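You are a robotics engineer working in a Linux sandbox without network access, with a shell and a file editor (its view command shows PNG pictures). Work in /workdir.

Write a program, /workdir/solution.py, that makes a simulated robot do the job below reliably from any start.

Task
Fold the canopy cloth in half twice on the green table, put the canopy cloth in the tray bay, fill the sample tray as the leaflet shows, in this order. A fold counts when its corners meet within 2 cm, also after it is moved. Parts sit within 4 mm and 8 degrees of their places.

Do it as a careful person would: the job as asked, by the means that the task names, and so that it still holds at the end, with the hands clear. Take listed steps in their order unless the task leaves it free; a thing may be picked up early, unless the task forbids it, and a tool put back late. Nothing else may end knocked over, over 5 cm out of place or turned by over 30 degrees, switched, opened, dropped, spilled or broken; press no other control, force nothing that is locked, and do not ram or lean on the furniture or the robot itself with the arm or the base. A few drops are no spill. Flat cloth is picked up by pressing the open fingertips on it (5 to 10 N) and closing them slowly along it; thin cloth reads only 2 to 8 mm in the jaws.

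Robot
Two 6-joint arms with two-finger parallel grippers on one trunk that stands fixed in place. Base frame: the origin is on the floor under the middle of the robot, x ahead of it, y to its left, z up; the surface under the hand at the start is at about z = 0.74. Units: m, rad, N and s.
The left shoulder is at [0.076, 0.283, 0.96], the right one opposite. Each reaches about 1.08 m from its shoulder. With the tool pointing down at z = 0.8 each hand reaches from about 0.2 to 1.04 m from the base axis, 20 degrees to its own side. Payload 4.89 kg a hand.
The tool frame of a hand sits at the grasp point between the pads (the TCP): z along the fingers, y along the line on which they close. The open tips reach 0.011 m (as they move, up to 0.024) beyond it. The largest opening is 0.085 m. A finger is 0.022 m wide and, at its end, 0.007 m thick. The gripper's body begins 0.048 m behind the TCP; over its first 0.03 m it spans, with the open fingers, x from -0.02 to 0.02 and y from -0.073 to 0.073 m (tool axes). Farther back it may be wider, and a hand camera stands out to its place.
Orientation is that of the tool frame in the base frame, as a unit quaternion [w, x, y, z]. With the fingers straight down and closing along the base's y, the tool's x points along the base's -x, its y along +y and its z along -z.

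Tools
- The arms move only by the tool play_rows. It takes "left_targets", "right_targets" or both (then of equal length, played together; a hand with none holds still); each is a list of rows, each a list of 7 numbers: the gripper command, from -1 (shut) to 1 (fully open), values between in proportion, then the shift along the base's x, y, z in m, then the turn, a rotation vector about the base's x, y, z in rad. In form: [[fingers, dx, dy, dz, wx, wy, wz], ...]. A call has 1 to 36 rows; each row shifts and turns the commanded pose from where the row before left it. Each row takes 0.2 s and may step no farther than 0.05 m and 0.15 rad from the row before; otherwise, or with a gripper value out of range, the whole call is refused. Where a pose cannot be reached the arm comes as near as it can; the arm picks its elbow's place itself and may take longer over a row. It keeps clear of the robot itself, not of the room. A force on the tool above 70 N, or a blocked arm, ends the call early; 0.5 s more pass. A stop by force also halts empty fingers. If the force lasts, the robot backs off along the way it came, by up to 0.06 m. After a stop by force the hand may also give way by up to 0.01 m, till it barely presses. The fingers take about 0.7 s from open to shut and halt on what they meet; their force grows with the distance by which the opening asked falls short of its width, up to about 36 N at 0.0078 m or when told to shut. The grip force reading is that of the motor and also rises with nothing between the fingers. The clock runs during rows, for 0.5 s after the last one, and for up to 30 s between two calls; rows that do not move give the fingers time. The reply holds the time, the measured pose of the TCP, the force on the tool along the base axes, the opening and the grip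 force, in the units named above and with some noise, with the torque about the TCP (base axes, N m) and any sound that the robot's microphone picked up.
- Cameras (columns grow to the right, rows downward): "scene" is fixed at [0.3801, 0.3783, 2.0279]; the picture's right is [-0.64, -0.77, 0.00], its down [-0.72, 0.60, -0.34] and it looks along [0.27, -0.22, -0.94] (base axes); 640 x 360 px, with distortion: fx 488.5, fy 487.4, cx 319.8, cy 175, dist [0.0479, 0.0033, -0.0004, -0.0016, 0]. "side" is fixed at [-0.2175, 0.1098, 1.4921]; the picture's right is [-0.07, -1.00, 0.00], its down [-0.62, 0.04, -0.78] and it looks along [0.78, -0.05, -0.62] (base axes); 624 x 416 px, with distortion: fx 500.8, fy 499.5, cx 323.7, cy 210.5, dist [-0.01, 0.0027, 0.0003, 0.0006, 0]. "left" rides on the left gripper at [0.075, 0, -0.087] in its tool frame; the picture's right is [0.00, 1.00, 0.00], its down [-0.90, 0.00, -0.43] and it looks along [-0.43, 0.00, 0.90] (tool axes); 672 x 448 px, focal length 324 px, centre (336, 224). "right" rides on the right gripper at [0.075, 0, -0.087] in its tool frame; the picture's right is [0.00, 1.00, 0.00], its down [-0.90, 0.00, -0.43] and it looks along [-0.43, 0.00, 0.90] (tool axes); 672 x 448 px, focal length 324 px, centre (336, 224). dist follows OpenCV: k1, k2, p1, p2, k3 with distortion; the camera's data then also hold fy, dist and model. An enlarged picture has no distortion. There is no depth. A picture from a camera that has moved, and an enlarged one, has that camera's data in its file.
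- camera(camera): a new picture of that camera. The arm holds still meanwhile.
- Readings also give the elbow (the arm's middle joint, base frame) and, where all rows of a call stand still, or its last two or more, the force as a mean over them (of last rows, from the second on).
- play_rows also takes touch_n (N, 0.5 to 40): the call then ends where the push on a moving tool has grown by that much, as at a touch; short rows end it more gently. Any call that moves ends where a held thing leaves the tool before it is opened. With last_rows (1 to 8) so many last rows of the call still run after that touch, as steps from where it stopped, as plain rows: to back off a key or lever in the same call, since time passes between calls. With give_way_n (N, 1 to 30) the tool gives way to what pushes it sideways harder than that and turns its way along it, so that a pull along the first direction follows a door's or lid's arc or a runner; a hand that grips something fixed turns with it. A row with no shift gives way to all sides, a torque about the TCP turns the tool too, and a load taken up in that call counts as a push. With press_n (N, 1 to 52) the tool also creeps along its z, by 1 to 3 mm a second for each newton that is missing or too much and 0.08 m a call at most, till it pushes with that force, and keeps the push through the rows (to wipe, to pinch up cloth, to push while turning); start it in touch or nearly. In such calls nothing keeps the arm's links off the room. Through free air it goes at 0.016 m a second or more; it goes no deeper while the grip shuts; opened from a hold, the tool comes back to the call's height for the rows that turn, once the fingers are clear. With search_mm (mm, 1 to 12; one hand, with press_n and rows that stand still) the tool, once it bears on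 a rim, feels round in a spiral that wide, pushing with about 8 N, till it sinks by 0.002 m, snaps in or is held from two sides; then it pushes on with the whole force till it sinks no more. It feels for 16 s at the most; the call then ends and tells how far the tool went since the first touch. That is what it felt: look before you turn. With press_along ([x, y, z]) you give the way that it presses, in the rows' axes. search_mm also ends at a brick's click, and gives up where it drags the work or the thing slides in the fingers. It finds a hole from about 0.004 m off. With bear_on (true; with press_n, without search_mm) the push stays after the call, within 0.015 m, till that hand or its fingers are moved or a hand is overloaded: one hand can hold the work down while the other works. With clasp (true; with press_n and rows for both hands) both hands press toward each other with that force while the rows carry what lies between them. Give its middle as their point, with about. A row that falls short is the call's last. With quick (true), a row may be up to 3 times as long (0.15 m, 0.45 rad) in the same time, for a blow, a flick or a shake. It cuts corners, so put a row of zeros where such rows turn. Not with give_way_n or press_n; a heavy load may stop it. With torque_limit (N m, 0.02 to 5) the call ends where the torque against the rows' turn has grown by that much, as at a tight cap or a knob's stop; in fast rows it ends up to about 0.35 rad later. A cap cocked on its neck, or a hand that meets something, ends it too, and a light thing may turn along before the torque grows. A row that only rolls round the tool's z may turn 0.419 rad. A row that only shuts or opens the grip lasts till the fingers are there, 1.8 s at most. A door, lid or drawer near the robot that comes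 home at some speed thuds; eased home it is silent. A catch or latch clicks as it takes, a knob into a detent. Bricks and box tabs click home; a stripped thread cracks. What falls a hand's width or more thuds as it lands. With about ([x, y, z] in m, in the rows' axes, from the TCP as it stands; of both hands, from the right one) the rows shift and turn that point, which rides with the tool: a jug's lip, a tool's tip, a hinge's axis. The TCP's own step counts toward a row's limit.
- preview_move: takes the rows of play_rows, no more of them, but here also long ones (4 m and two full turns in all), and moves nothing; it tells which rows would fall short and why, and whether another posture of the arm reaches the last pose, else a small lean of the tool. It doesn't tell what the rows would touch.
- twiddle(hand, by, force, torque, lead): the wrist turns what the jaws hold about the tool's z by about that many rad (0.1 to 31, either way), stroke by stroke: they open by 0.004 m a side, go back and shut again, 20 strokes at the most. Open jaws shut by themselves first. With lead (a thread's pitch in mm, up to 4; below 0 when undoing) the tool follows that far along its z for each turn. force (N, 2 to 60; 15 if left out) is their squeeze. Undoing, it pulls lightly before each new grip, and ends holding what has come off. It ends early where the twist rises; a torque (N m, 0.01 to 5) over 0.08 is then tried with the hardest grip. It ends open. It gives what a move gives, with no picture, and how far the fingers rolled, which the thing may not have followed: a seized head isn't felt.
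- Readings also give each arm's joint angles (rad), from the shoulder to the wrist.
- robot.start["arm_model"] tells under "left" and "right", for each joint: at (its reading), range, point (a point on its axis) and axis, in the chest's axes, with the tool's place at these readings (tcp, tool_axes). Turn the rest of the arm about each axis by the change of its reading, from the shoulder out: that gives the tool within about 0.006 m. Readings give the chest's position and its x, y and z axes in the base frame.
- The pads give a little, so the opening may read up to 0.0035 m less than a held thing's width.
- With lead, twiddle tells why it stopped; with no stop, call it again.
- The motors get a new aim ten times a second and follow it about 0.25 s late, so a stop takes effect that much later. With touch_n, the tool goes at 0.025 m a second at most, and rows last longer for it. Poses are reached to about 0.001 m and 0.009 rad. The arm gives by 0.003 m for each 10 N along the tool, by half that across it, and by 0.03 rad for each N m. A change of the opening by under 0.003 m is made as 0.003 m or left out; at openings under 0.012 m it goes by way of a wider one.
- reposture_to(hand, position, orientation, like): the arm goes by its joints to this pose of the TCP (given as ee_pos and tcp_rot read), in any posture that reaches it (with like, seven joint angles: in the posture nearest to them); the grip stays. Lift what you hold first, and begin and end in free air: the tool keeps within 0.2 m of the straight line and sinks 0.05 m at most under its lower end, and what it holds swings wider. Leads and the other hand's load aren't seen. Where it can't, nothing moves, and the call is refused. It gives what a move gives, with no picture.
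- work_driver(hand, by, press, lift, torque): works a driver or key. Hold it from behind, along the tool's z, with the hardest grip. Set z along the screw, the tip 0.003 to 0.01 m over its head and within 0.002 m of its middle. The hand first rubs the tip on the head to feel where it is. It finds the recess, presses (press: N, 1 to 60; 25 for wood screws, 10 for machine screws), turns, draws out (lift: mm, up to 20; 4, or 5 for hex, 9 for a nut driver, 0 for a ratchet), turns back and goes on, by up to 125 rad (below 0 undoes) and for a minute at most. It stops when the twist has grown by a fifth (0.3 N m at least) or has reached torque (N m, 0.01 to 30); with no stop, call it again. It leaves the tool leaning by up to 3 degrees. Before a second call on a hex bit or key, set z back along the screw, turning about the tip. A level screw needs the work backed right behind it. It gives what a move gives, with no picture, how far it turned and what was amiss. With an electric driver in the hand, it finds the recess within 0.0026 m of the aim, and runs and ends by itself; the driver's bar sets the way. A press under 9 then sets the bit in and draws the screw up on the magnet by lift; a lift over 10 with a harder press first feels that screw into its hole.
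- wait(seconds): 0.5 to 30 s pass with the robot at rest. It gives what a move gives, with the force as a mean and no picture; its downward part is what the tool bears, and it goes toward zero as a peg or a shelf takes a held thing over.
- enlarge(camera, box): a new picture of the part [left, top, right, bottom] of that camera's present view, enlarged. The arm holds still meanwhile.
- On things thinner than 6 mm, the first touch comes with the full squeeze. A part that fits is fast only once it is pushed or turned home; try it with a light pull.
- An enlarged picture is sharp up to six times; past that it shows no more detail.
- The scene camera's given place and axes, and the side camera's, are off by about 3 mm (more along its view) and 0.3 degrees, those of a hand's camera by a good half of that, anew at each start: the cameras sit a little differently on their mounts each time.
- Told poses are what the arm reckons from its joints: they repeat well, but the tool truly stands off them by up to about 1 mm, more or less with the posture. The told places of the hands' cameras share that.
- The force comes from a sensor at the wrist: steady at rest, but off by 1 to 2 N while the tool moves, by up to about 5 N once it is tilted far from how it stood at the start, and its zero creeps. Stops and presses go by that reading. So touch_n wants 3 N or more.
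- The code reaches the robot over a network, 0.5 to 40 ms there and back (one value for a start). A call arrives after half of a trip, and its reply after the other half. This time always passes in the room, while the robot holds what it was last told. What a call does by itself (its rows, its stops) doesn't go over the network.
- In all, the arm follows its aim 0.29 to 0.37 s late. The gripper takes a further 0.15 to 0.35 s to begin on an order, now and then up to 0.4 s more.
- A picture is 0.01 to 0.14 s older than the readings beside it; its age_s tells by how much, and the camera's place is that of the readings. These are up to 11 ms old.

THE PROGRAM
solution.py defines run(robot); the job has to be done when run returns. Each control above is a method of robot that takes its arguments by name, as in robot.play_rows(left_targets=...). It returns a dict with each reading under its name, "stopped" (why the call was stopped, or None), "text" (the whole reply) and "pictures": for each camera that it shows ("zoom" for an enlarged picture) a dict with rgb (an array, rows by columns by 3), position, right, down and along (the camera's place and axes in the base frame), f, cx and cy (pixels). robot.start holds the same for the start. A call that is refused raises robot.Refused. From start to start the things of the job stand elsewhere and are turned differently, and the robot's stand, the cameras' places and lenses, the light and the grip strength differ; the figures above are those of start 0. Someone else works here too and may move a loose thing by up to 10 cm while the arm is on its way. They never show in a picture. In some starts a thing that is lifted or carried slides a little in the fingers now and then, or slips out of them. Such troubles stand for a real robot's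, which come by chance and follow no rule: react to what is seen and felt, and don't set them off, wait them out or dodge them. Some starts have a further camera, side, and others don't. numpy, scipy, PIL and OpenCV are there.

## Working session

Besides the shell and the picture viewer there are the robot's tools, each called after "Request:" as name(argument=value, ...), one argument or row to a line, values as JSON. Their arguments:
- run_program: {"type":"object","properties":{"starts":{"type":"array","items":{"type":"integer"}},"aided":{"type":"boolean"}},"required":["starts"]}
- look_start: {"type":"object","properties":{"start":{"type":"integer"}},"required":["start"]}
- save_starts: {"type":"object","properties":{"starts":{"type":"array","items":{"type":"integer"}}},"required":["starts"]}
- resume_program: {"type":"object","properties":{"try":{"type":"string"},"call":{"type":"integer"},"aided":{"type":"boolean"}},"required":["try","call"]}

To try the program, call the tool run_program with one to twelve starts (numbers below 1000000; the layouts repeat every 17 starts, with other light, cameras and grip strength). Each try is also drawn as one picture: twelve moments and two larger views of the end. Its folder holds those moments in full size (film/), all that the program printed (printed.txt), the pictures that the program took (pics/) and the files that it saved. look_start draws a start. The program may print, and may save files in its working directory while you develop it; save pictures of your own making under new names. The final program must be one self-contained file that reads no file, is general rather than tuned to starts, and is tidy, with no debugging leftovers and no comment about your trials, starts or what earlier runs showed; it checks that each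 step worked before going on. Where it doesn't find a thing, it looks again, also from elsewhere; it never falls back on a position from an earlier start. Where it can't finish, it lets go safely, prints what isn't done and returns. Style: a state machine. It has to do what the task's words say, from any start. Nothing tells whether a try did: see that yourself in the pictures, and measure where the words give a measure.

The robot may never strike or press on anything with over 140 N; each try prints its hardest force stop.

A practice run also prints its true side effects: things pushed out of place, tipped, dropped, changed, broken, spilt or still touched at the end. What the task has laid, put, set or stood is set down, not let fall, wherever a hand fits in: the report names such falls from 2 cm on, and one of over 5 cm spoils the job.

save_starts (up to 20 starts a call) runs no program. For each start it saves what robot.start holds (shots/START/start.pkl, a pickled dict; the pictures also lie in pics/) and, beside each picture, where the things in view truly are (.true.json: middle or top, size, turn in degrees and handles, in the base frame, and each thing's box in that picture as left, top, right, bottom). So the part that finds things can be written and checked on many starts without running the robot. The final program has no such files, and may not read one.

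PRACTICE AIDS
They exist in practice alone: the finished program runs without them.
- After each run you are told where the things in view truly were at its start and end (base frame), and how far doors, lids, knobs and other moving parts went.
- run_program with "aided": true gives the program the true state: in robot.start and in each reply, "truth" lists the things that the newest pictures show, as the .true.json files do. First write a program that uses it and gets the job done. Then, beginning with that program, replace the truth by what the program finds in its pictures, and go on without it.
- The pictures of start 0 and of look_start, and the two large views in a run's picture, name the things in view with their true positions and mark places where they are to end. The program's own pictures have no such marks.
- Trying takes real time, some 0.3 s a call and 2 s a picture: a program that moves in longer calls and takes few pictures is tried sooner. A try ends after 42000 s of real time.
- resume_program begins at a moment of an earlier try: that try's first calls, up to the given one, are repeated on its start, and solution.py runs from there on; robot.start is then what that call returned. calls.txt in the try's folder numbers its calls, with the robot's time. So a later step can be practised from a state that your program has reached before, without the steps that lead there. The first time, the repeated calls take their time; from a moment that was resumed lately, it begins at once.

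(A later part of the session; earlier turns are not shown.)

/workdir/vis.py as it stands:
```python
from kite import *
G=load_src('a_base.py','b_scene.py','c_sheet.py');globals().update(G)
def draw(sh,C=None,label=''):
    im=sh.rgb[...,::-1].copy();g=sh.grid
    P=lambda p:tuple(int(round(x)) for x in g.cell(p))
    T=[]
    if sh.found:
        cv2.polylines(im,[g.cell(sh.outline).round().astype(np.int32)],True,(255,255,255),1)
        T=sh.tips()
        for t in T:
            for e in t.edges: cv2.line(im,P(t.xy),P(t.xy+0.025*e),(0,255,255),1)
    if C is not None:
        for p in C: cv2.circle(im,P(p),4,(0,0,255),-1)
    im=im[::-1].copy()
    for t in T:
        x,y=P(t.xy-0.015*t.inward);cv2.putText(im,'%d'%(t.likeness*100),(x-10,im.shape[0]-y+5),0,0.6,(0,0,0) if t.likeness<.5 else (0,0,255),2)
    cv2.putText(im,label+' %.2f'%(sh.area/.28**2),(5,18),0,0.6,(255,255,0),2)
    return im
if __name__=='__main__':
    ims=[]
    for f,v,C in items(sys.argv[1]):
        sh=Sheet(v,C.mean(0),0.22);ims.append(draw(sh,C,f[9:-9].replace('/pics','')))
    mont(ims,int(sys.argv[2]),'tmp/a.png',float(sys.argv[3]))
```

```bash
cd /workdir; ls runs/055_start918 | grep -v pkl
grep -n "STATE fold_again" runs/055_start918/notes.txt | head -3; awk '/STATE bring_to_edge/{f=1} f' runs/055_start918/notes.txt | head -50 | cut -c1-200; echo; awk '/STATE bring_to_edge/{f=1} f' runs/055_start920/notes.txt | head -36 | cut -c1-200
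```

```text
calls.txt
film
film.png
notes.txt
pics
printed.txt
solution.py
472:371 774 STATE fold_again 
484:381 795 STATE fold_again 
496:391 817 STATE fold_again 
365 758 STATE bring_to_edge 
366 762 l [ -48. -208.   29.] F[-0. -1.  0.] w75.2 []
367 764 l [ -49. -208.    1.] F[ 0. -1.  2.] w75.2 ['touch_n']
368 769 l [  17. -222.    1.] F[-2.  1.  3.] w75.2 ['press_n', 'press_along']
369 771 l [  17. -223.  100.] F[-0.  0. -1.] w75.2 []
369 771 STATE inspect_edge 
370 774 l [  17. -236.  395.] F[-0. -0. -0.] w85.3 []
371 774 SNAP bring_to_edge-inspect_edge  area0.45 sides [144. 259. 134. 243.] flaws 
371 774 STATE fold_again 
371 774 FRONT -0.34 0.282273 0.02133077740669248 0.010518399067223072
372 778 l [  20. -373.  130.] F[-2. -0.  1.] w85.3 []
374 780 l [  20. -372.    1.] F[-3. -0.  2.] w85.3 []
375 782 l [  20. -331.    1.] F[-2. -1.  1.] w85.3 []
376 784 l [  19. -332.   38.] F[-3. -1.  1.] w85.3 []
377 787 l [  20. -344.   -1.] F[-2. -0.  2.] w0.0 []
378 789 l [  20. -355.    2.] F[-2. -0.  2.] w85.3 []
379 791 l [  19. -373.  131.] F[-2. -1. -0.] w85.3 []
379 791 STATE inspect_edge 
380 795 l [  16. -221.  395.] F[-0. -1. -0.] w85.3 []
381 795 SNAP fold_again-inspect_edge  area0.45 sides [143. 256. 135. 243.] flaws 
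381 795 STATE fold_again 
381 795 FRONT -0.34 0.282273 0.021129276454448676 0.00799668300896883
382 800 l [  18. -374.  131.] F[-1. -0.  1.] w85.3 []
384 802 l [  19. -371.    1.] F[-2.  0.  1.] w85.3 []
385 803 l [  18. -332.    0.] F[-3. -1.  1.] w85.3 []
386 806 l [  18. -332.   38.] F[-3. -0.  1.] w85.3 []
387 808 l [  19. -343.   -1.] F[-2. -0.  2.] w0.0 []
388 810 l [  19. -354.    2.] F[-2.  0.  2.] w85.3 []
389 812 l [  19. -374.  131.] F[-2. -0.  0.] w85.3 []
389 812 STATE inspect_edge 
390 817 l [  14. -221.  395.] F[-0.  0. -1.] w85.3 []
391 817 SNAP fold_again-inspect_edge  area0.44 sides [144. 256. 135. 243.] flaws 
391 817 STATE fold_again 
391 817 FRONT -0.34 0.282273 0.02151614040136335 0.011142205446958542
392 821 l [  19. -373.  131.] F[-2. -1.  1.] w85.3 []
394 823 l [  20. -372.    0.] F[-2. -1.  2.] w85.3 []
395 825 l [  19. -332.    1.] F[-3. -1.  1.] w85.3 []
396 827 l [  19. -332.   38.] F[-3. -1.  1.] w85.3 []
397 830 l [  19. -344.   -1.] F[-2. -0.  1.] w0.0 []
398 832 l [  19. -355.    2.] F[-2. -0.  1.] w85.3 []
399 834 l [  19. -374.  131.] F[-2. -0. -0.] w85.3 []
399 834 STATE inspect_edge 
400 838 l [  14. -220.  394.] F[-0. -0. -1.] w85.3 []
401 838 SNAP fold_again-inspect_edge  area0.45 sides [144. 257. 135. 242.] flaws 
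401 838 STATE fold_again 
401 838 FRONT -0.34 0.282273 0.021537560820579504 0.009697950445115566
402 843 l [  19. -374.  132.] F[-2. -0.  1.] w85.3 []
404 845 l [  19. -371.    0.] F[-3. -1.  2.] w85.3 []
405 846 l [  19. -332.    1.] F[-2. -1.  1.] w85.3 []
406 849 l [  19. -331.   38.] F[-2. -1.  1.] w85.3 []

258 545 STATE bring_to_edge 
259 548 l [ -55. -266.   29.] F[0. 0. 0.] w74.8 []
260 550 l [ -55. -265.    1.] F[ 1. -0.  2.] w75.2 ['touch_n']
261 556 l [ -60. -219.    1.] F[0. 2. 3.] w75.2 ['press_n', 'press_along']
262 557 l [ -60. -220.  100.] F[ 0. -0. -1.] w74.8 []
262 557 STATE inspect_edge 
263 560 l [ -60. -236.  397.] F[ 1.  0. -0.] w84.8 []
264 560 SNAP bring_to_edge-inspect_edge  area0.47 sides [143. 266. 139. 258.] flaws 
264 560 STATE fold_again 
264 560 FRONT -0.34 0.28470755 0.017419744133949255 -0.005642369855195284
265 564 l [ -55. -373.  131.] F[ 3.  0. -0.] w84.8 []
267 566 l [ -55. -372.    0.] F[4. 0. 0.] w84.8 []
268 568 l [ -55. -331.    1.] F[ 4. -0.  0.] w84.8 []
269 571 l [ -55. -332.   38.] F[ 4. -0.  0.] w84.8 []
270 573 l [ -55. -344.   -2.] F[4. 0. 0.] w0.0 []
271 575 l [ -55. -355.    1.] F[4. 0. 1.] w85.2 []
272 577 l [ -55. -373.  131.] F[ 3.  1. -1.] w85.2 []
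272 577 STATE inspect_edge 
273 582 l [ -58. -220.  397.] F[ 0. -0. -0.] w85.2 []
274 582 SNAP fold_again-inspect_edge  area0.47 sides [142. 266. 138. 258.] flaws 
274 582 STATE fold_again 
274 582 FRONT -0.34 0.28470755 0.017722103595733618 -0.005860654171556234
275 586 l [ -55. -373.  131.] F[ 3.  0. -0.] w85.2 []
277 588 l [ -54. -372.    1.] F[4. 0. 0.] w85.2 []
278 590 l [ -55. -331.    1.] F[ 4. -0. -0.] w84.8 []
279 593 l [ -54. -332.   38.] F[ 4. -0.  0.] w85.2 []
280 596 l [ -55. -343.   -1.] F[4. 0. 1.] w0.0 []
281 597 l [ -55. -354.    2.] F[4. 0. 0.] w85.2 []
282 599 l [ -54. -374.  131.] F[ 3.  0. -1.] w85.2 []
282 599 STATE inspect_edge 
283 604 l [ -60. -220.  397.] F[ 0. -0.  0.] w85.2 []
284 604 SNAP fold_again-inspect_edge  area0.47 sides [143. 266. 139. 256.] flaws 
284 604 STATE fold_again 
284 604 FRONT -0.34 0.28470755 0.01752007365226743 -0.007185202557593584
285 608 l [ -54. -374.  131.] F[ 3.  1. -0.] w85.2 []
287 610 l [ -54. -372.    1.] F[ 4. -0.  0.] w85.2 []
```

```bash
cd /workdir; cat src/c_sheet.py
```

```text
# ---------------------------------------------------------------- seeing the cloth

SIDE = 0.28
STRIPE_INSETS = (0.022, 0.033)
STRIPE_WIDTH = 0.012
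STRIPE_PITCH = 0.056


def strip_end(view, frame):
    """The frame moved onto the far right corner of the cloth, if the picture shows that near it."""
    edges = Edges.joined([Edges.line((0.0, -0.07), (0.0, -0.01), 0.003, 20), Edges.line((-0.01, 0.0), (-0.12, 0.0), 0.003, 30)])
    found, count = align(frame, view, [(edges, 1 - greenness(view.rgb), 0.3)], (0.025, 0.008), 0.003)
    return found if count >= 32 else frame


class Tip:
    """A point of the cloth's outline, its two edges, and how like one of its own corners it looks."""

    def __init__(self, xy, edges, likeness):
        self.xy, self.edges, self.likeness = xy, edges, likeness
        self.inward = unit(edges[0] + edges[1])
        self.angle = float(np.arccos(np.clip(edges[0] @ edges[1], -1, 1)))


class Sheet:
    """The cloth as one picture shows it, mapped onto the table."""

    def __init__(self, view, centre, reach, tray, height=0.003):
        self.grid = Grid(np.asarray(centre[:2]) - reach, np.asarray(centre[:2]) + reach, 0.001)
        points = self.grid.points(height)
        self.rgb = view.sample(points)
        self.seen = ndimage.binary_erosion(view.shows(points)) & inside(points, TABLE + [0.0, 0.2])
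        self.on_green = (points[..., 1] > FRONT + 0.003) & (tray.block().beside(points) > 0.008)
        red, green, blue = log_colours(self.rgb, 1.0).transpose(2, 0, 1)
        self.stripes = green - blue + 1.5 * (green - red)
        self.mask = self._cut_out(blue - green, blue - red)
        self.area = self.mask.sum() * self.grid.step ** 2
        self.found, self.open = self.area > 0.006, self.area > 0.84 * SIDE ** 2
        if self.found:
            rows, columns = np.nonzero(self.mask)
            self.middle = self.grid.place([columns.mean(), rows.mean()])
            self.whole = not (ndimage.binary_dilation(self.mask, iterations=3) & ~self.seen).any()
            self.outline = self._trace()
            self.depth = cv2.distanceTransform(self.mask.astype(np.uint8), cv2.DIST_L2, 5) * self.grid.step

    def _cut_out(self, blueness, depth):
        if not self.seen.any():
            return self.seen
        table = self.seen & (blueness < np.percentile(blueness[self.seen], 10) + 0.08)
        blueness, depth = blueness - np.median(blueness[table]), depth - np.median(depth[table])
        sure = self.seen & (blueness > 0.55) & (depth > 0.5)
        likely = (sure | self.seen & self.on_green & (blueness > 0.4) & (depth > 0.22)).astype(np.uint8)
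        labels, count = ndimage.label(cv2.morphologyEx(likely, cv2.MORPH_OPEN, np.ones((3, 3), np.uint8)))
        votes = np.bincount(labels[sure], minlength=count + 1)
        votes[0] = 0
        if votes.max() < 200:
            return np.zeros_like(sure)
        return ndimage.binary_fill_holes(labels == votes.argmax())

    def _trace(self):
        """The outline, counter-clockwise, a point to each millimetre."""
        contours, _ = cv2.findContours(self.mask.astype(np.uint8), cv2.RETR_EXTERNAL, cv2.CHAIN_APPROX_NONE)
        line = max(contours, key=len)
        line = line[::1 if cv2.contourArea(line, oriented=True) > 0 else -1, 0].astype(float)
        line = ndimage.gaussian_filter1d(line, 1.0, axis=0, mode="wrap")
        along = np.concatenate([[0], np.cumsum(np.linalg.norm(np.diff(line, axis=0), axis=1))])
        marks = np.arange(0, along[-1], 1.0)
        return self.grid.place(np.stack([np.interp(marks, along, line[:, k]) for k in (0, 1)], -1))

    def covers(self, xy):
        return self.grid.read(self.mask.astype(np.float32), xy)

    def unmoved(self, view, nearest=FRONT):
        """Whether another picture shows hardly any of the table just within the outline, beyond that y."""
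        inward = (np.roll(self.outline, -5, 0) - np.roll(self.outline, 5, 0)) @ [[0, 100], [-100, 0]]
        within = np.column_stack([self.outline + 0.01 * inward, np.full(len(inward), 0.004)])[None]
        seen = view.shows(within) & (self.outline[:, 1] > nearest)
        return (seen & (view.sample(within, greenness(view.rgb)) > 0.6)).sum() <= 0.12 * seen.sum()

    def corners(self):
        """Where four straight lines along its sides meet, counter-clockwise from the near left."""
        box = cv2.boxPoints(cv2.minAreaRect(self.outline.astype(np.float32))).astype(float)
        box = np.array(sorted(box, key=lambda corner: heading(corner - box.mean(0))))
        for _ in range(2):
            lines = []
            for a, b in zip(box, np.roll(box, -1, 0)):
                along, off = turned(self.outline - a, -heading(b - a)).T
                near = (np.abs(along / norm(b - a) - 0.5) < 0.42) & (off < 0.045)
                if near.sum() < 20:
                    return box
                lines.append(cv2.fitLine(self.outline[near].astype(np.float32), cv2.DIST_L1, 0, 1e-4, 1e-3).ravel())
            normals = np.array([left_of(line[:2]) for line in lines])
            offsets = np.array([normal @ line[2:] for normal, line in zip(normals, lines)])
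            box = np.array([np.linalg.lstsq(normals[[k - 1, k]], offsets[[k - 1, k]], rcond=None)[0] for k in range(4)])
        return box

    def sides(self):
        """The lengths of its near, right, far and left sides."""
        corners = self.corners()
        return np.linalg.norm(np.roll(corners, -1, 0) - corners, axis=1)

    def slant(self):
        """How far its sides are turned from those of the table."""
        a, b, c, d = self.corners()
        return heading(b + c - a - d + left_of(a + b - c - d))

    def measures(self, width, depth, slack):
        """Whether it is a rectangle of about this size."""
        return np.abs(self.sides() - [width, depth, width, depth]).max() < slack and self.area > 0.85 * width * depth

    def bluntness(self, k):
        """How far the outline falls short of a sharp corner at k, as it does where the layers' corners don't meet."""
        near = turned(self.outline - self.corners()[k], -self.slant() - k * np.pi / 2)
        near = near[np.argsort(np.linalg.norm(near, axis=1))[:100]]
        return float(np.linalg.norm(near - near.min(0), axis=1).min())

    def _beyond_stripe(self, a, b):
        """How far each point of the outline lies beyond the last stripe along the side from a to b."""
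        along, steps = unit(b - a), np.arange(-0.02, 0.11, 0.001)
        marks = np.arange(0.0, norm(b - a), 0.002)
        patch = a + marks[:, None, None] * along + steps[:, None] * left_of(along)
        stripes, within = self.grid.read(self.stripes, patch), self.grid.read(self.depth, patch) > 0.002
        ridges = (stripes[:, 11:-11] - np.maximum(stripes[:, 22:], stripes[:, :-22])) * (within[:, 22:] & within[:, :-22])
        waves = np.maximum(ridges, 0) ** 2 * np.interp(steps[11:-11], [0.04, 0.07], [1.0, 0.3])
        waves = ndimage.gaussian_filter1d(waves @ np.exp(2j * np.pi * (steps[11:-11] - 0.014) / STRIPE_PITCH), 4)
        turns = np.unwrap(np.angle(waves)) / (2 * np.pi)
        line = 0.014 + STRIPE_PITCH * (turns - np.round(np.median(turns)))
        return np.interp((self.outline - a) @ along, marks, line) - (self.outline - a) @ left_of(along)

    def _shortfalls(self):
        """The ways from each point of the outline to where the stripes put the near, right, far and left edges."""
        corners = self.corners()
        ends = list(zip(corners, np.roll(corners, -1, 0)))
        beyond = [self._beyond_stripe(a, b) for a, b in ends]
        margins = [np.percentile(np.sort(out)[-250:], 75) for out in beyond]

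        def doubt(k):
            """How unlikely it is that side k has the narrow margin and the opposite side the wide one."""
            missing = np.subtract(STRIPE_INSETS, [margins[k], margins[k - 2]])
            return np.sqrt(np.abs(missing) * np.where(missing < 0, 3, 1)).sum()

        return np.array([np.outer(np.maximum(STRIPE_INSETS[int(doubt(k) > doubt(k - 2))] - beyond[k], 0), left_of(unit(a - b)))
                         for k, (a, b) in enumerate(ends)])

    def lacks(self, k):
        """(point of the outline, way from it to the flat cloth's outline) at corner k, then along its two edges."""
        corners, ways = self.corners(), self._shortfalls()
        j = np.linalg.norm(ways[k] + ways[k - 1], axis=1).argmin()
        found = [(self.outline[j], ways[k, j] + ways[k - 1, j])]
        for share, (side, end) in itertools.product((0.1, 0.21, 0.32, 0.43), ((k, k - 3), (k - 1, k - 1))):
            j = np.linalg.norm(self.outline - corners[k] - share * (corners[end] - corners[k]), axis=1).argmin()
            found.append((self.outline[j], ways[side, j]))
        return found

    def flaws(self):
        """How far each corner falls short of that of the cloth laid flat."""
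        ways = self._shortfalls()
        return np.linalg.norm(ways + np.roll(ways, 1, 0), axis=-1).min(1)

    def skew(self):
        """By how much the diagonal from the near left corner is longer than the other."""
        a, b, c, d = (self.lacks(k)[0][0] for k in range(4))
        return norm(a - c) - norm(b - d)

    def stripe_offset(self, xy, way, band=0.01):
        """How far from xy, along way, the nearest stripe crosses."""
        steps = np.linspace(-STRIPE_PITCH, STRIPE_PITCH, 113)
        patch = xy + steps[:, None, None] * way + np.linspace(-band, band, 21)[None, :, None] * left_of(way)
        profile = self.grid.read(self.stripes, patch).mean(1) * np.hanning(len(steps))
        return float(np.angle(profile @ np.exp(2j * np.pi * steps / STRIPE_PITCH))) * STRIPE_PITCH / (2 * np.pi)

    def carried_to(self, other, turn):
        """The map of places on this sheet to those on the other, which is it after a slide and about this turn."""
        rows, columns = np.nonzero(self.mask[::6, ::6])
        spots = self.grid.place(6 * np.column_stack([columns, rows])) - self.middle
        turn = max(turn + np.radians(np.arange(-45, 46, 5)),
                   key=lambda t: other.covers(other.middle + turned(spots, t)).mean() - 0.03 * abs(t - turn))
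        return lambda xy: other.middle + turned(xy - self.middle, turn)

    def _angles(self, span):
        back, on = (np.roll(self.outline, k, 0) - self.outline for k in (span, -span))
        return np.arctan2(on[:, 0] * back[:, 1] - on[:, 1] * back[:, 0], (on * back).sum(1)) % (2 * np.pi)

    def tips(self):
        line = self.outline
        angle = np.minimum(self._angles(18), self._angles(45) + 0.1)
        sharpest = (angle == ndimage.minimum_filter1d(angle, 31, mode="wrap")) & (angle < 2.35)
        clear = ndimage.binary_erosion(self.seen, iterations=6).astype(np.float32)
        tips = []
        for k in np.nonzero(sharpest & (self.grid.read(clear, line) > 0.5))[0]:
            edges = [unit(line[(k + sense * 30) % len(line)] - line[(k + sense * 4) % len(line)]) for sense in (1, -1)]
            xy = line[k] - 0.001 * unit(edges[0] + edges[1])
            tips.append(Tip(xy, edges, self._corner_likeness(xy, edges)))
        return tips

    def _corner_likeness(self, xy, edges):
        """At its own corners, the cloth's first stripes cross at set distances from both edges."""
        steps = np.arange(0.004, 0.047, 0.002)
        patch = xy + steps[:, None, None] * edges[0] + steps[None, :, None] * edges[1]
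        inside = self.covers(patch) > 0.5
        if inside.mean() < 0.7:
            return 0.0
        seen = self.grid.read(self.stripes, patch)[inside]
        seen = unit(seen - seen.mean())
        insets = np.arange(0.014, 0.04, 0.0015)
        trust = np.exp(-0.5 * (np.abs(insets[:, None] + 0.001 - STRIPE_INSETS).min(1) / 0.007) ** 2)
        bands = np.clip((STRIPE_WIDTH / 2 - np.abs(steps - insets[:, None])) / 0.005 + 0.5, 0, 1)
        drawn = np.maximum(bands[:, None, :, None], bands[None, :, None, :])[:, :, inside]
        drawn = drawn - drawn.mean(-1, keepdims=True)
        match = drawn @ seen / (np.linalg.norm(drawn, axis=-1) + 1e-9)
        square = np.exp(-0.5 * (np.arcsin(np.clip(edges[0] @ edges[1], -1, 1)) / 0.45) ** 2)
        return float(max((match * trust * trust[:, None]).max(), 0) * square)
```

```bash
cd /workdir; for s in $(seq 918 929); do echo $s $(grep -m1 TRACK runs/055_start$s/notes.txt) '|' $(grep FRONT runs/055_start$s/notes.txt | awk '{printf "%.3f ", $4}' | cut -c1-30) '|' $(grep TRACK runs/055_start$s/notes.txt | tail -1); done; cat src/b_scene.py
```

```text
918 24 35 TRACK True [227.8 -97.3 0. ] -0.05 | -0.340 -0.340 -0.340 -0.340 -0 | 336 709 TRACK True [227.5 -97. 0. ] -0.03
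919 24 36 TRACK True [ 220.7 -108.7 0. ] -0.02 | -0.332 -0.333 | 692 1595 TRACK True [ 220.2 -109.8 0. ] -0.03
920 23 37 TRACK True [221.1 -96.3 0. ] -0.0 | -0.340 -0.340 -0.340 -0.340 -0 | 233 497 TRACK True [221.5 -96. 0. ] -0.05
921 24 35 TRACK True [ 225.8 -112.8 0. ] -0.05 | -0.336 -0.337 | 747 1686 TRACK True [ 224.7 -112.5 0. ] 0.01
922 23 36 TRACK True [ 226.3 -121.8 0. ] -0.21 | -0.344 -0.344 | 200 433 TRACK True [ 227.4 -122.6 0. ] -0.58
923 24 37 TRACK True [ 222.6 -125.6 0. ] -0.13 | -0.349 -0.349 | 334 731 TRACK True [ 222. -126.2 0. ] -0.2
924 23 37 TRACK True [ 219.8 -120.5 0. ] -0.05 | -0.344 -0.344 | 276 610 TRACK True [ 221.1 -119.6 0. ] -0.02
925 24 36 TRACK True [ 221.7 -115.2 0. ] -0.13 | -0.338 -0.338 -0.338 | 525 1143 TRACK True [ 221.6 -114.2 0. ] -0.19
926 24 35 TRACK True [ 221.5 -113.9 0. ] 0.01 | -0.338 -0.338 | 501 1067 TRACK True [ 221.6 -113.2 0. ] -0.04
927 24 35 TRACK True [ 223.3 -121.9 0. ] -0.29 | -0.344 -0.344 | 301 646 TRACK True [ 223.1 -122.2 0. ] -0.33
928 23 36 TRACK True [ 218.6 -111.7 0. ] -0.1 | -0.335 -0.336 | 378 835 TRACK True [ 218.3 -113.2 0. ] -0.17
929 23 35 TRACK True [ 228. -114.5 0. ] -0.15 | -0.337 -0.337 | 526 1105 TRACK True [ 228.3 -114.3 0. ] -0.23


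# ---------------------------------------------------------------- seeing the table and the tray

TABLE_HEIGHT = 0.74
TABLE = np.array([1.2, 0.68])
FRONT = -TABLE[1] / 2
TRAY = np.array([0.212, 0.37])
RIM, PLATE, FLOOR = 0.024, 0.018, 0.005
BAY = np.array([0.0, 0.092])
BAY_SIZE = np.array([0.2, 0.174])
SOCKETS = [(np.array([x, y]), width / 2)
           for y, widths in ((-0.023, (0.041, 0.041)), (-0.083, (0.031, 0.0364)), (-0.143, (0.02, 0.025)))
           for x, width in zip((-0.075, -0.025, 0.025, 0.075), widths + widths[::-1])]


def log_colours(rgb, blur=0.0):
    rgb = rgb.astype(np.float32)
    return np.log((cv2.GaussianBlur(rgb, (0, 0), blur) if blur else rgb) + 4)


def greenness(rgb):
    """About 1 on the table's own colour, 0 on anything else."""
    red, green, blue = log_colours(rgb, 0.7).transpose(2, 0, 1)
    excess = green - np.maximum(red, blue)
    level = np.median(excess[excess > 0.1]) if (excess > 0.1).any() else 1.0
    return np.clip(excess / level, 0, 1).astype(np.float32)


def brightness(rgb):
    return np.sqrt(rgb.astype(np.float32).mean(-1) / 255)


def locate(grid, layers, reach, yaws):
    """Where, and how turned, stencils fit best on maps; layers are (map, stencil). Gives (score, xy, yaw)."""
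    reach = round(reach / grid.step) * grid.step
    points = Grid([-reach] * 2, [reach] * 2, grid.step).points()[..., :2]
    best = (-np.inf, None, 0.0)
    for yaw in yaws:
        score = 0
        for image, stencil in layers:
            weights = stencil(turned(points, -yaw)).astype(np.float32)
            score = score + cv2.filter2D(image.astype(np.float32), -1, weights / np.abs(weights).sum(),
                                         borderType=cv2.BORDER_CONSTANT)
        _, top, _, cell = cv2.minMaxLoc(score)
        if top > best[0]:
            best = (top, grid.place(cell), yaw)
    return best


class Edges:
    """Points on the edges of a thing, in its own frame, with normals toward the brighter side."""

    def __init__(self, points, normals):
        self.points, self.normals = np.array(points), np.array(normals)

    @staticmethod
    def line(start, end, z, count):
        """A straight edge that is brighter on its left."""
        normal = at(left_of(unit(np.subtract(end, start))), 0)
        return Edges(np.linspace(at(start, z), at(end, z), count), [normal] * count)

    @staticmethod
    def ring(centre, radius, z, count=24):
        normals = np.array([at(toward(angle), 0) for angle in np.arange(count) * 2 * np.pi / count])
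        return Edges(at(centre, z) + radius * normals, normals)

    @staticmethod
    def joined(pieces):
        return Edges(np.vstack([e.points for e in pieces]), np.vstack([e.normals for e in pieces]))

    def find(self, view, image, frame, reach, least):
        """The edges that the picture shows within reach of where the frame has them, with their pixels."""
        steps = np.linspace(-reach, reach, 41)
        probes = frame.to_base(self.points[:, None] + steps[:, None] * self.normals[:, None])
        pixel_step = np.median(np.linalg.norm(np.diff(view.pixel(probes), axis=1), axis=-1))
        blur = max(1.0, 1.0 / pixel_step)
        slope = ndimage.gaussian_filter1d(view.sample(probes, image), blur, axis=1, order=1, mode="nearest")
        if image.ndim == 3:
            slope = np.linalg.norm(slope, axis=-1)
        rows, peak = np.arange(len(slope)), slope[:, 1:-1].argmax(1) + 1
        before, top, after = (slope[rows, peak + k] for k in (-1, 0, 1))
        good = view.shows(probes).all(1) & (top * blur * 2.5 > least) & (top > np.maximum(before, after))
        shift = np.clip((after - before) / np.maximum(2 * (2 * top - before - after), 1e-9), -1, 1)
        spots = self.points + (steps[peak] + shift * (steps[1] - steps[0]))[:, None] * self.normals
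        return Edges(self.points[good], self.normals[good]), view.pixel(frame.to_base(spots[good]))

    def misfit(self, view, pixels, frame):
        heights = frame.origin[2] + self.points[:, 2:]
        return ((frame.from_base(view.ground(pixels, heights)) - self.points) * self.normals).sum(1)


def align(frame, view, layers, reaches, tolerance, turning=True):
    """Fits the frame to edges; layers are (edges, image, least step). Gives it with the number that fit."""
    misfit, free = np.array([]), np.array([1, 1, turning])
    for reach in reaches:
        found = [edges.find(view, image, frame, reach, least) for edges, image, least in layers]
        edges, pixels = Edges.joined([e for e, _ in found]), np.vstack([p for _, p in found])
        if len(pixels) < 10:
            return frame, 0
        fit = optimize.least_squares(
            lambda v: np.append(edges.misfit(view, pixels, frame.nudged(*v * free)), 0.02 * v * [1, 1, 0.1]),
            np.zeros(3), loss="cauchy", f_scale=max(tolerance / 2, reach / 8))
        frame, misfit = frame.nudged(*fit.x * free), fit.fun[:-3]
    return frame, int((np.abs(misfit) < tolerance).sum())


def find_table(views):
    """The frame at the middle of the table's top, y away from the robot, or None."""
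    grid = Grid([-0.4, -1.2], [2.0, 1.2], 0.008)
    points = grid.points(TABLE_HEIGHT)
    evidence = sum(view.shows(points) * np.where(view.sample(points, greenness(view.rgb)) > 0.5, 1.0, -0.4)
                   for view in views)
    layers = [(evidence, lambda p: inside(p, TABLE))]
    _, _, yaw = locate(grid, layers, 0.7, np.radians(np.arange(0, 180, 3)))
    score, xy, yaw = locate(grid, layers, 0.7, yaw + np.radians(np.arange(-2, 2.1, 0.5)))
    if score < 0.15:
        return None
    return Frame(at(xy, TABLE_HEIGHT), wrap(yaw + np.pi * (xy @ left_of(toward(yaw)) < 0)))


def table_error(view):
    """How the table's edges lie off the view's frame, or None if too little of them is seen."""
    x, y = TABLE / 2
    corners = [(-x, y), (-x, -y), (x, -y), (x, y)]
    edges = Edges.joined([Edges.line(a, b, 0.0, int(norm(np.subtract(a, b)) * 100)) for a, b in zip(corners, corners[1:])])
    hidden_side = ((view.eye - edges.points) * edges.normals).sum(1) > -0.02
    edges = Edges(edges.points[hidden_side], edges.normals[hidden_side])
    frame, count = align(Frame([0, 0, 0], 0), view, [(edges, greenness(view.rgb), 0.3)], (0.025, 0.01), 0.002)
    return frame if count >= 25 else None


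def front_edge(view, x):
    """The y of the table's front edge at x, as a view from over the table shows it, or None."""
    edges = Edges.line((x - 0.2, FRONT), (x + 0.2, FRONT), 0.0, 60)
    frame, count = align(Frame([0, 0, 0], 0), view, [(edges, greenness(view.rgb), 0.3)], (0.018, 0.006), 0.0015)
    return float(frame.to_base([x, FRONT, 0.0])[1]) if count >= 15 else None


class Leaflet(Block):
    """The leaflet: a board that leans back from its foot. The frame is at the middle of that foot."""

    WIDTH, DEPTH, HEIGHT, SLANT = 0.42, 0.195, 0.267, 0.55

    def __init__(self, frame):
        super().__init__(frame.to_base([0, self.DEPTH / 2, 0]), (self.WIDTH, self.DEPTH), self.HEIGHT, frame.yaw)
        self.frame = frame

    def points(self):
        side = [(0, 0), (self.SLANT * self.HEIGHT, self.HEIGHT), (self.DEPTH, 0)]
        return self.frame.to_base([(x, y, z) for x in (-self.WIDTH / 2, self.WIDTH / 2) for y, z in side])

    def gap(self, points):
        x, y, z = np.moveaxis(self.frame.from_base(points), -1, 0)
        aside = np.abs(x) - self.WIDTH / 2
        off = np.max([(self.SLANT * z - y) / np.hypot(1, self.SLANT), z - self.HEIGHT, y - self.DEPTH], 0)
        return np.hypot(np.maximum(aside, 0), np.maximum(off, 0)) + np.minimum(np.maximum(aside, off), 0)

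    @staticmethod
    def search(view):
        """The leaflet as this picture shows it, or None."""
        grid = Grid(-TABLE / 2, TABLE / 2, 0.004)
        points = grid.points()
        green = view.shows(points) * (2 * view.sample(points, greenness(view.rgb)) - 1)

        def foot(p):
            board = inside(p, (Leaflet.WIDTH, 0.04), (0, 0.02))
            return 3.0 * (inside(p, (Leaflet.WIDTH + 0.05, 0.056), (0, 0.012)) & ~board) - board

        _, xy, yaw = locate(grid, [(green, foot)], 0.26, np.radians(np.arange(-16, 17, 2)))
        x, z = Leaflet.WIDTH / 2, np.linspace(0.005, 0.11, 25)
        sides = [Edges(np.column_stack([np.full_like(z, side * x), Leaflet.SLANT * z, z]), [(side, 0, 0)] * len(z))
                 for side in (-1, 1)]
        edges = Edges.joined(sides + [Edges.line((x, 0), (-x, 0), 0.0, 40)])
        frame, count = align(Frame(at(xy, 0), yaw), view, [(edges, greenness(view.rgb), 0.3)], (0.015, 0.005), 0.002)
        return Leaflet(frame) if count >= 30 else None


class Tray:
    """Where the sample tray lies, and which of its sockets are still open."""

    def __init__(self):
        self.frame = None
        self.open = set(range(len(SOCKETS)))
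        self.table_colour = np.log([105.0, 140.0, 100.0])

    def place(self, xy, z=0.0):
        return self.frame.to_base(at(xy, z))

    def block(self):
        return Block(self.frame.origin, TRAY, RIM, self.frame.yaw)

    def plate_edges(self):
        label = [(-0.0483, -0.165), (-0.0483, -0.1768), (0.0483, -0.1768), (0.0483, -0.165)]
        return Edges.joined([Edges.ring(*SOCKETS[k], PLATE) for k in self.open]
                            + [Edges.line((0.09, 0.0034), (-0.09, 0.0034), PLATE, 36)]
                            + [Edges.line(a, b, PLATE, 8) for a, b in zip(label, label[1:] + label[:1])])

    def rim_edges(self, view):
        x, y = TRAY / 2
        sides = []
        for start, end in (((-x, 0.01 - y), (-x, y - 0.01)), ((x, y - 0.01), (x, 0.01 - y)),
                           ((x - 0.01, -y), (0.01 - x, -y))):
            side = Edges.line(start, end, 0.0, 16)
            if (self.frame.from_base(view.eye) - side.points[0]) @ side.normals[0] < 0:
                side.points[:, 2] = RIM - 0.001
            sides.append(side)
        return Edges.joined(sides)

    def search(self, view):
        """Looks for the tray all over the table, or near where it was if it has been seen before."""
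        grid = Grid(-TABLE / 2 - 0.03, TABLE / 2, 0.004)
        points = grid.points(PLATE)
        seen = view.shows(points)
        green = seen * (2 * view.sample(points, greenness(view.rgb)) - 1)
        light = view.sample(points, brightness(view.rgb))
        detail = seen * np.clip((light - cv2.GaussianBlur(light, (0, 0), 5)) / 0.06, -1, 1)

        def outline(p):
            return 3.0 * (inside(p, TRAY + 0.04) & ~inside(p, TRAY + 0.01)) - inside(p, TRAY)

        def plate(p):
            holes = sum(np.linalg.norm(p - SOCKETS[k][0], axis=-1) < SOCKETS[k][1] for k in self.open)
            return inside(p, (0.2, 0.18), (0, -0.085)) - 2.5 * holes - inside(p, (0.2, 0.03), (0, 0.02))

        known = self.frame
        yaws = known.yaw + np.radians(np.arange(-32, 33, 2)) if known else np.radians(np.arange(-180, 180, 4))
        _, xy, yaw = locate(grid, [(green, outline), (detail, plate)], 0.24, yaws)
        self.frame = Frame(at(xy, 0), yaw)
        if (not known or norm(self.frame.origin - known.origin) < 0.15) and self.follow(view, (0.01, 0.005, 0.003)):
            return True
        self.frame = known
        return False

    def follow(self, view, reaches, least=30):
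        """Refines the tray's place; False if the picture does not show it near where it was."""
        light, green = brightness(view.rgb), greenness(view.rgb)
        plate = self.plate_edges()
        frame, count = align(self.frame, view, [(plate, light, 0.04), (self.rim_edges(view), green, 0.3)], reaches, 0.001)
        if count < max(least, 0.45 * view.shows(frame.to_base(plate.points)).sum()):
            return False
        self.frame = frame
        return True

    def calibrate(self, views):
        """How the camera of these views truly sits on its mount, from how they show the sockets."""
        rings = Edges.joined([Edges.ring(*SOCKETS[k], PLATE) for k in self.open])
        found = [(view, *rings.find(view, brightness(view.rgb), self.frame, 0.003, 0.04))
                 for view in views if self.follow(view, (0.008, 0.004))]
        if len(found) < 3:
            return np.zeros(6)
        spread = np.array([0.002] * 3 + [0.004] * 3 + [0.02, 0.02, 0.05, 0.001])

        def misfit(v):
            frame = self.frame.nudged(*v[6:])
            return np.concatenate([edges.misfit(view.remounted(v[:6]), pixels, frame) / 0.0015
                                   for view, edges, pixels in found] + [v / spread])

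        fit = optimize.least_squares(misfit, np.zeros(10), x_scale=spread, loss="soft_l1")
        self.frame = self.frame.nudged(*fit.x[6:9])
        return fit.x[:6]
```

```bash
cd /workdir; ls runs/055_start918/view_00* runs/055_start918/pics | head -20; cat vw.py; python vw.py 2 1 runs/055_start918/view_003_left.pkl runs/055_start920/view_003_left.pkl
```

```text
runs/055_start918/view_003_left.pkl
runs/055_start918/view_004_left.pkl
runs/055_start918/view_006_left.pkl
runs/055_start918/view_008_left.pkl

runs/055_start918/pics:
000_left.json
000_left.png
000_right.json
000_right.png
000_scene.json
000_scene.png
000_side.json
000_side.png
003_left.json
003_left.png
004_left.json
004_left.png
007_left.json
007_left.png
# vw.py cols scale file... : crops of saved views around the cloth, truth corners numbered
from vis import *
def loadv(f):
    d,T,yaw,P=pickle.load(open(f,'rb'));v=View.__new__(View);v.__dict__=d;v.rgb=cv2.imdecode(d['rgb'],1);v.free=cv2.imdecode(d['free'],0);return v,T,P
if __name__=='__main__':
    ims=[]
    for f in sys.argv[3:]:
        v,T,P=loadv(f);im=v.rgb[...,::-1].copy()
        if 'canopy cloth' in T and 'own_corners' in T['canopy cloth']:
            for k,p in enumerate(v.pixel(T['canopy cloth']['own_corners'])):
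                p=tuple(int(x) for x in p);cv2.circle(im,p,3,(0,0,255),1);cv2.putText(im,str(k),(p[0]+5,p[1]),0,0.5,(0,255,255),1)
        cv2.putText(im,f.split('runs/')[-1][:-4],(5,18),0,0.55,(255,255,0),1);ims.append(im)
    mont(ims,int(sys.argv[1]),'tmp/a.png',float(sys.argv[2]))
```

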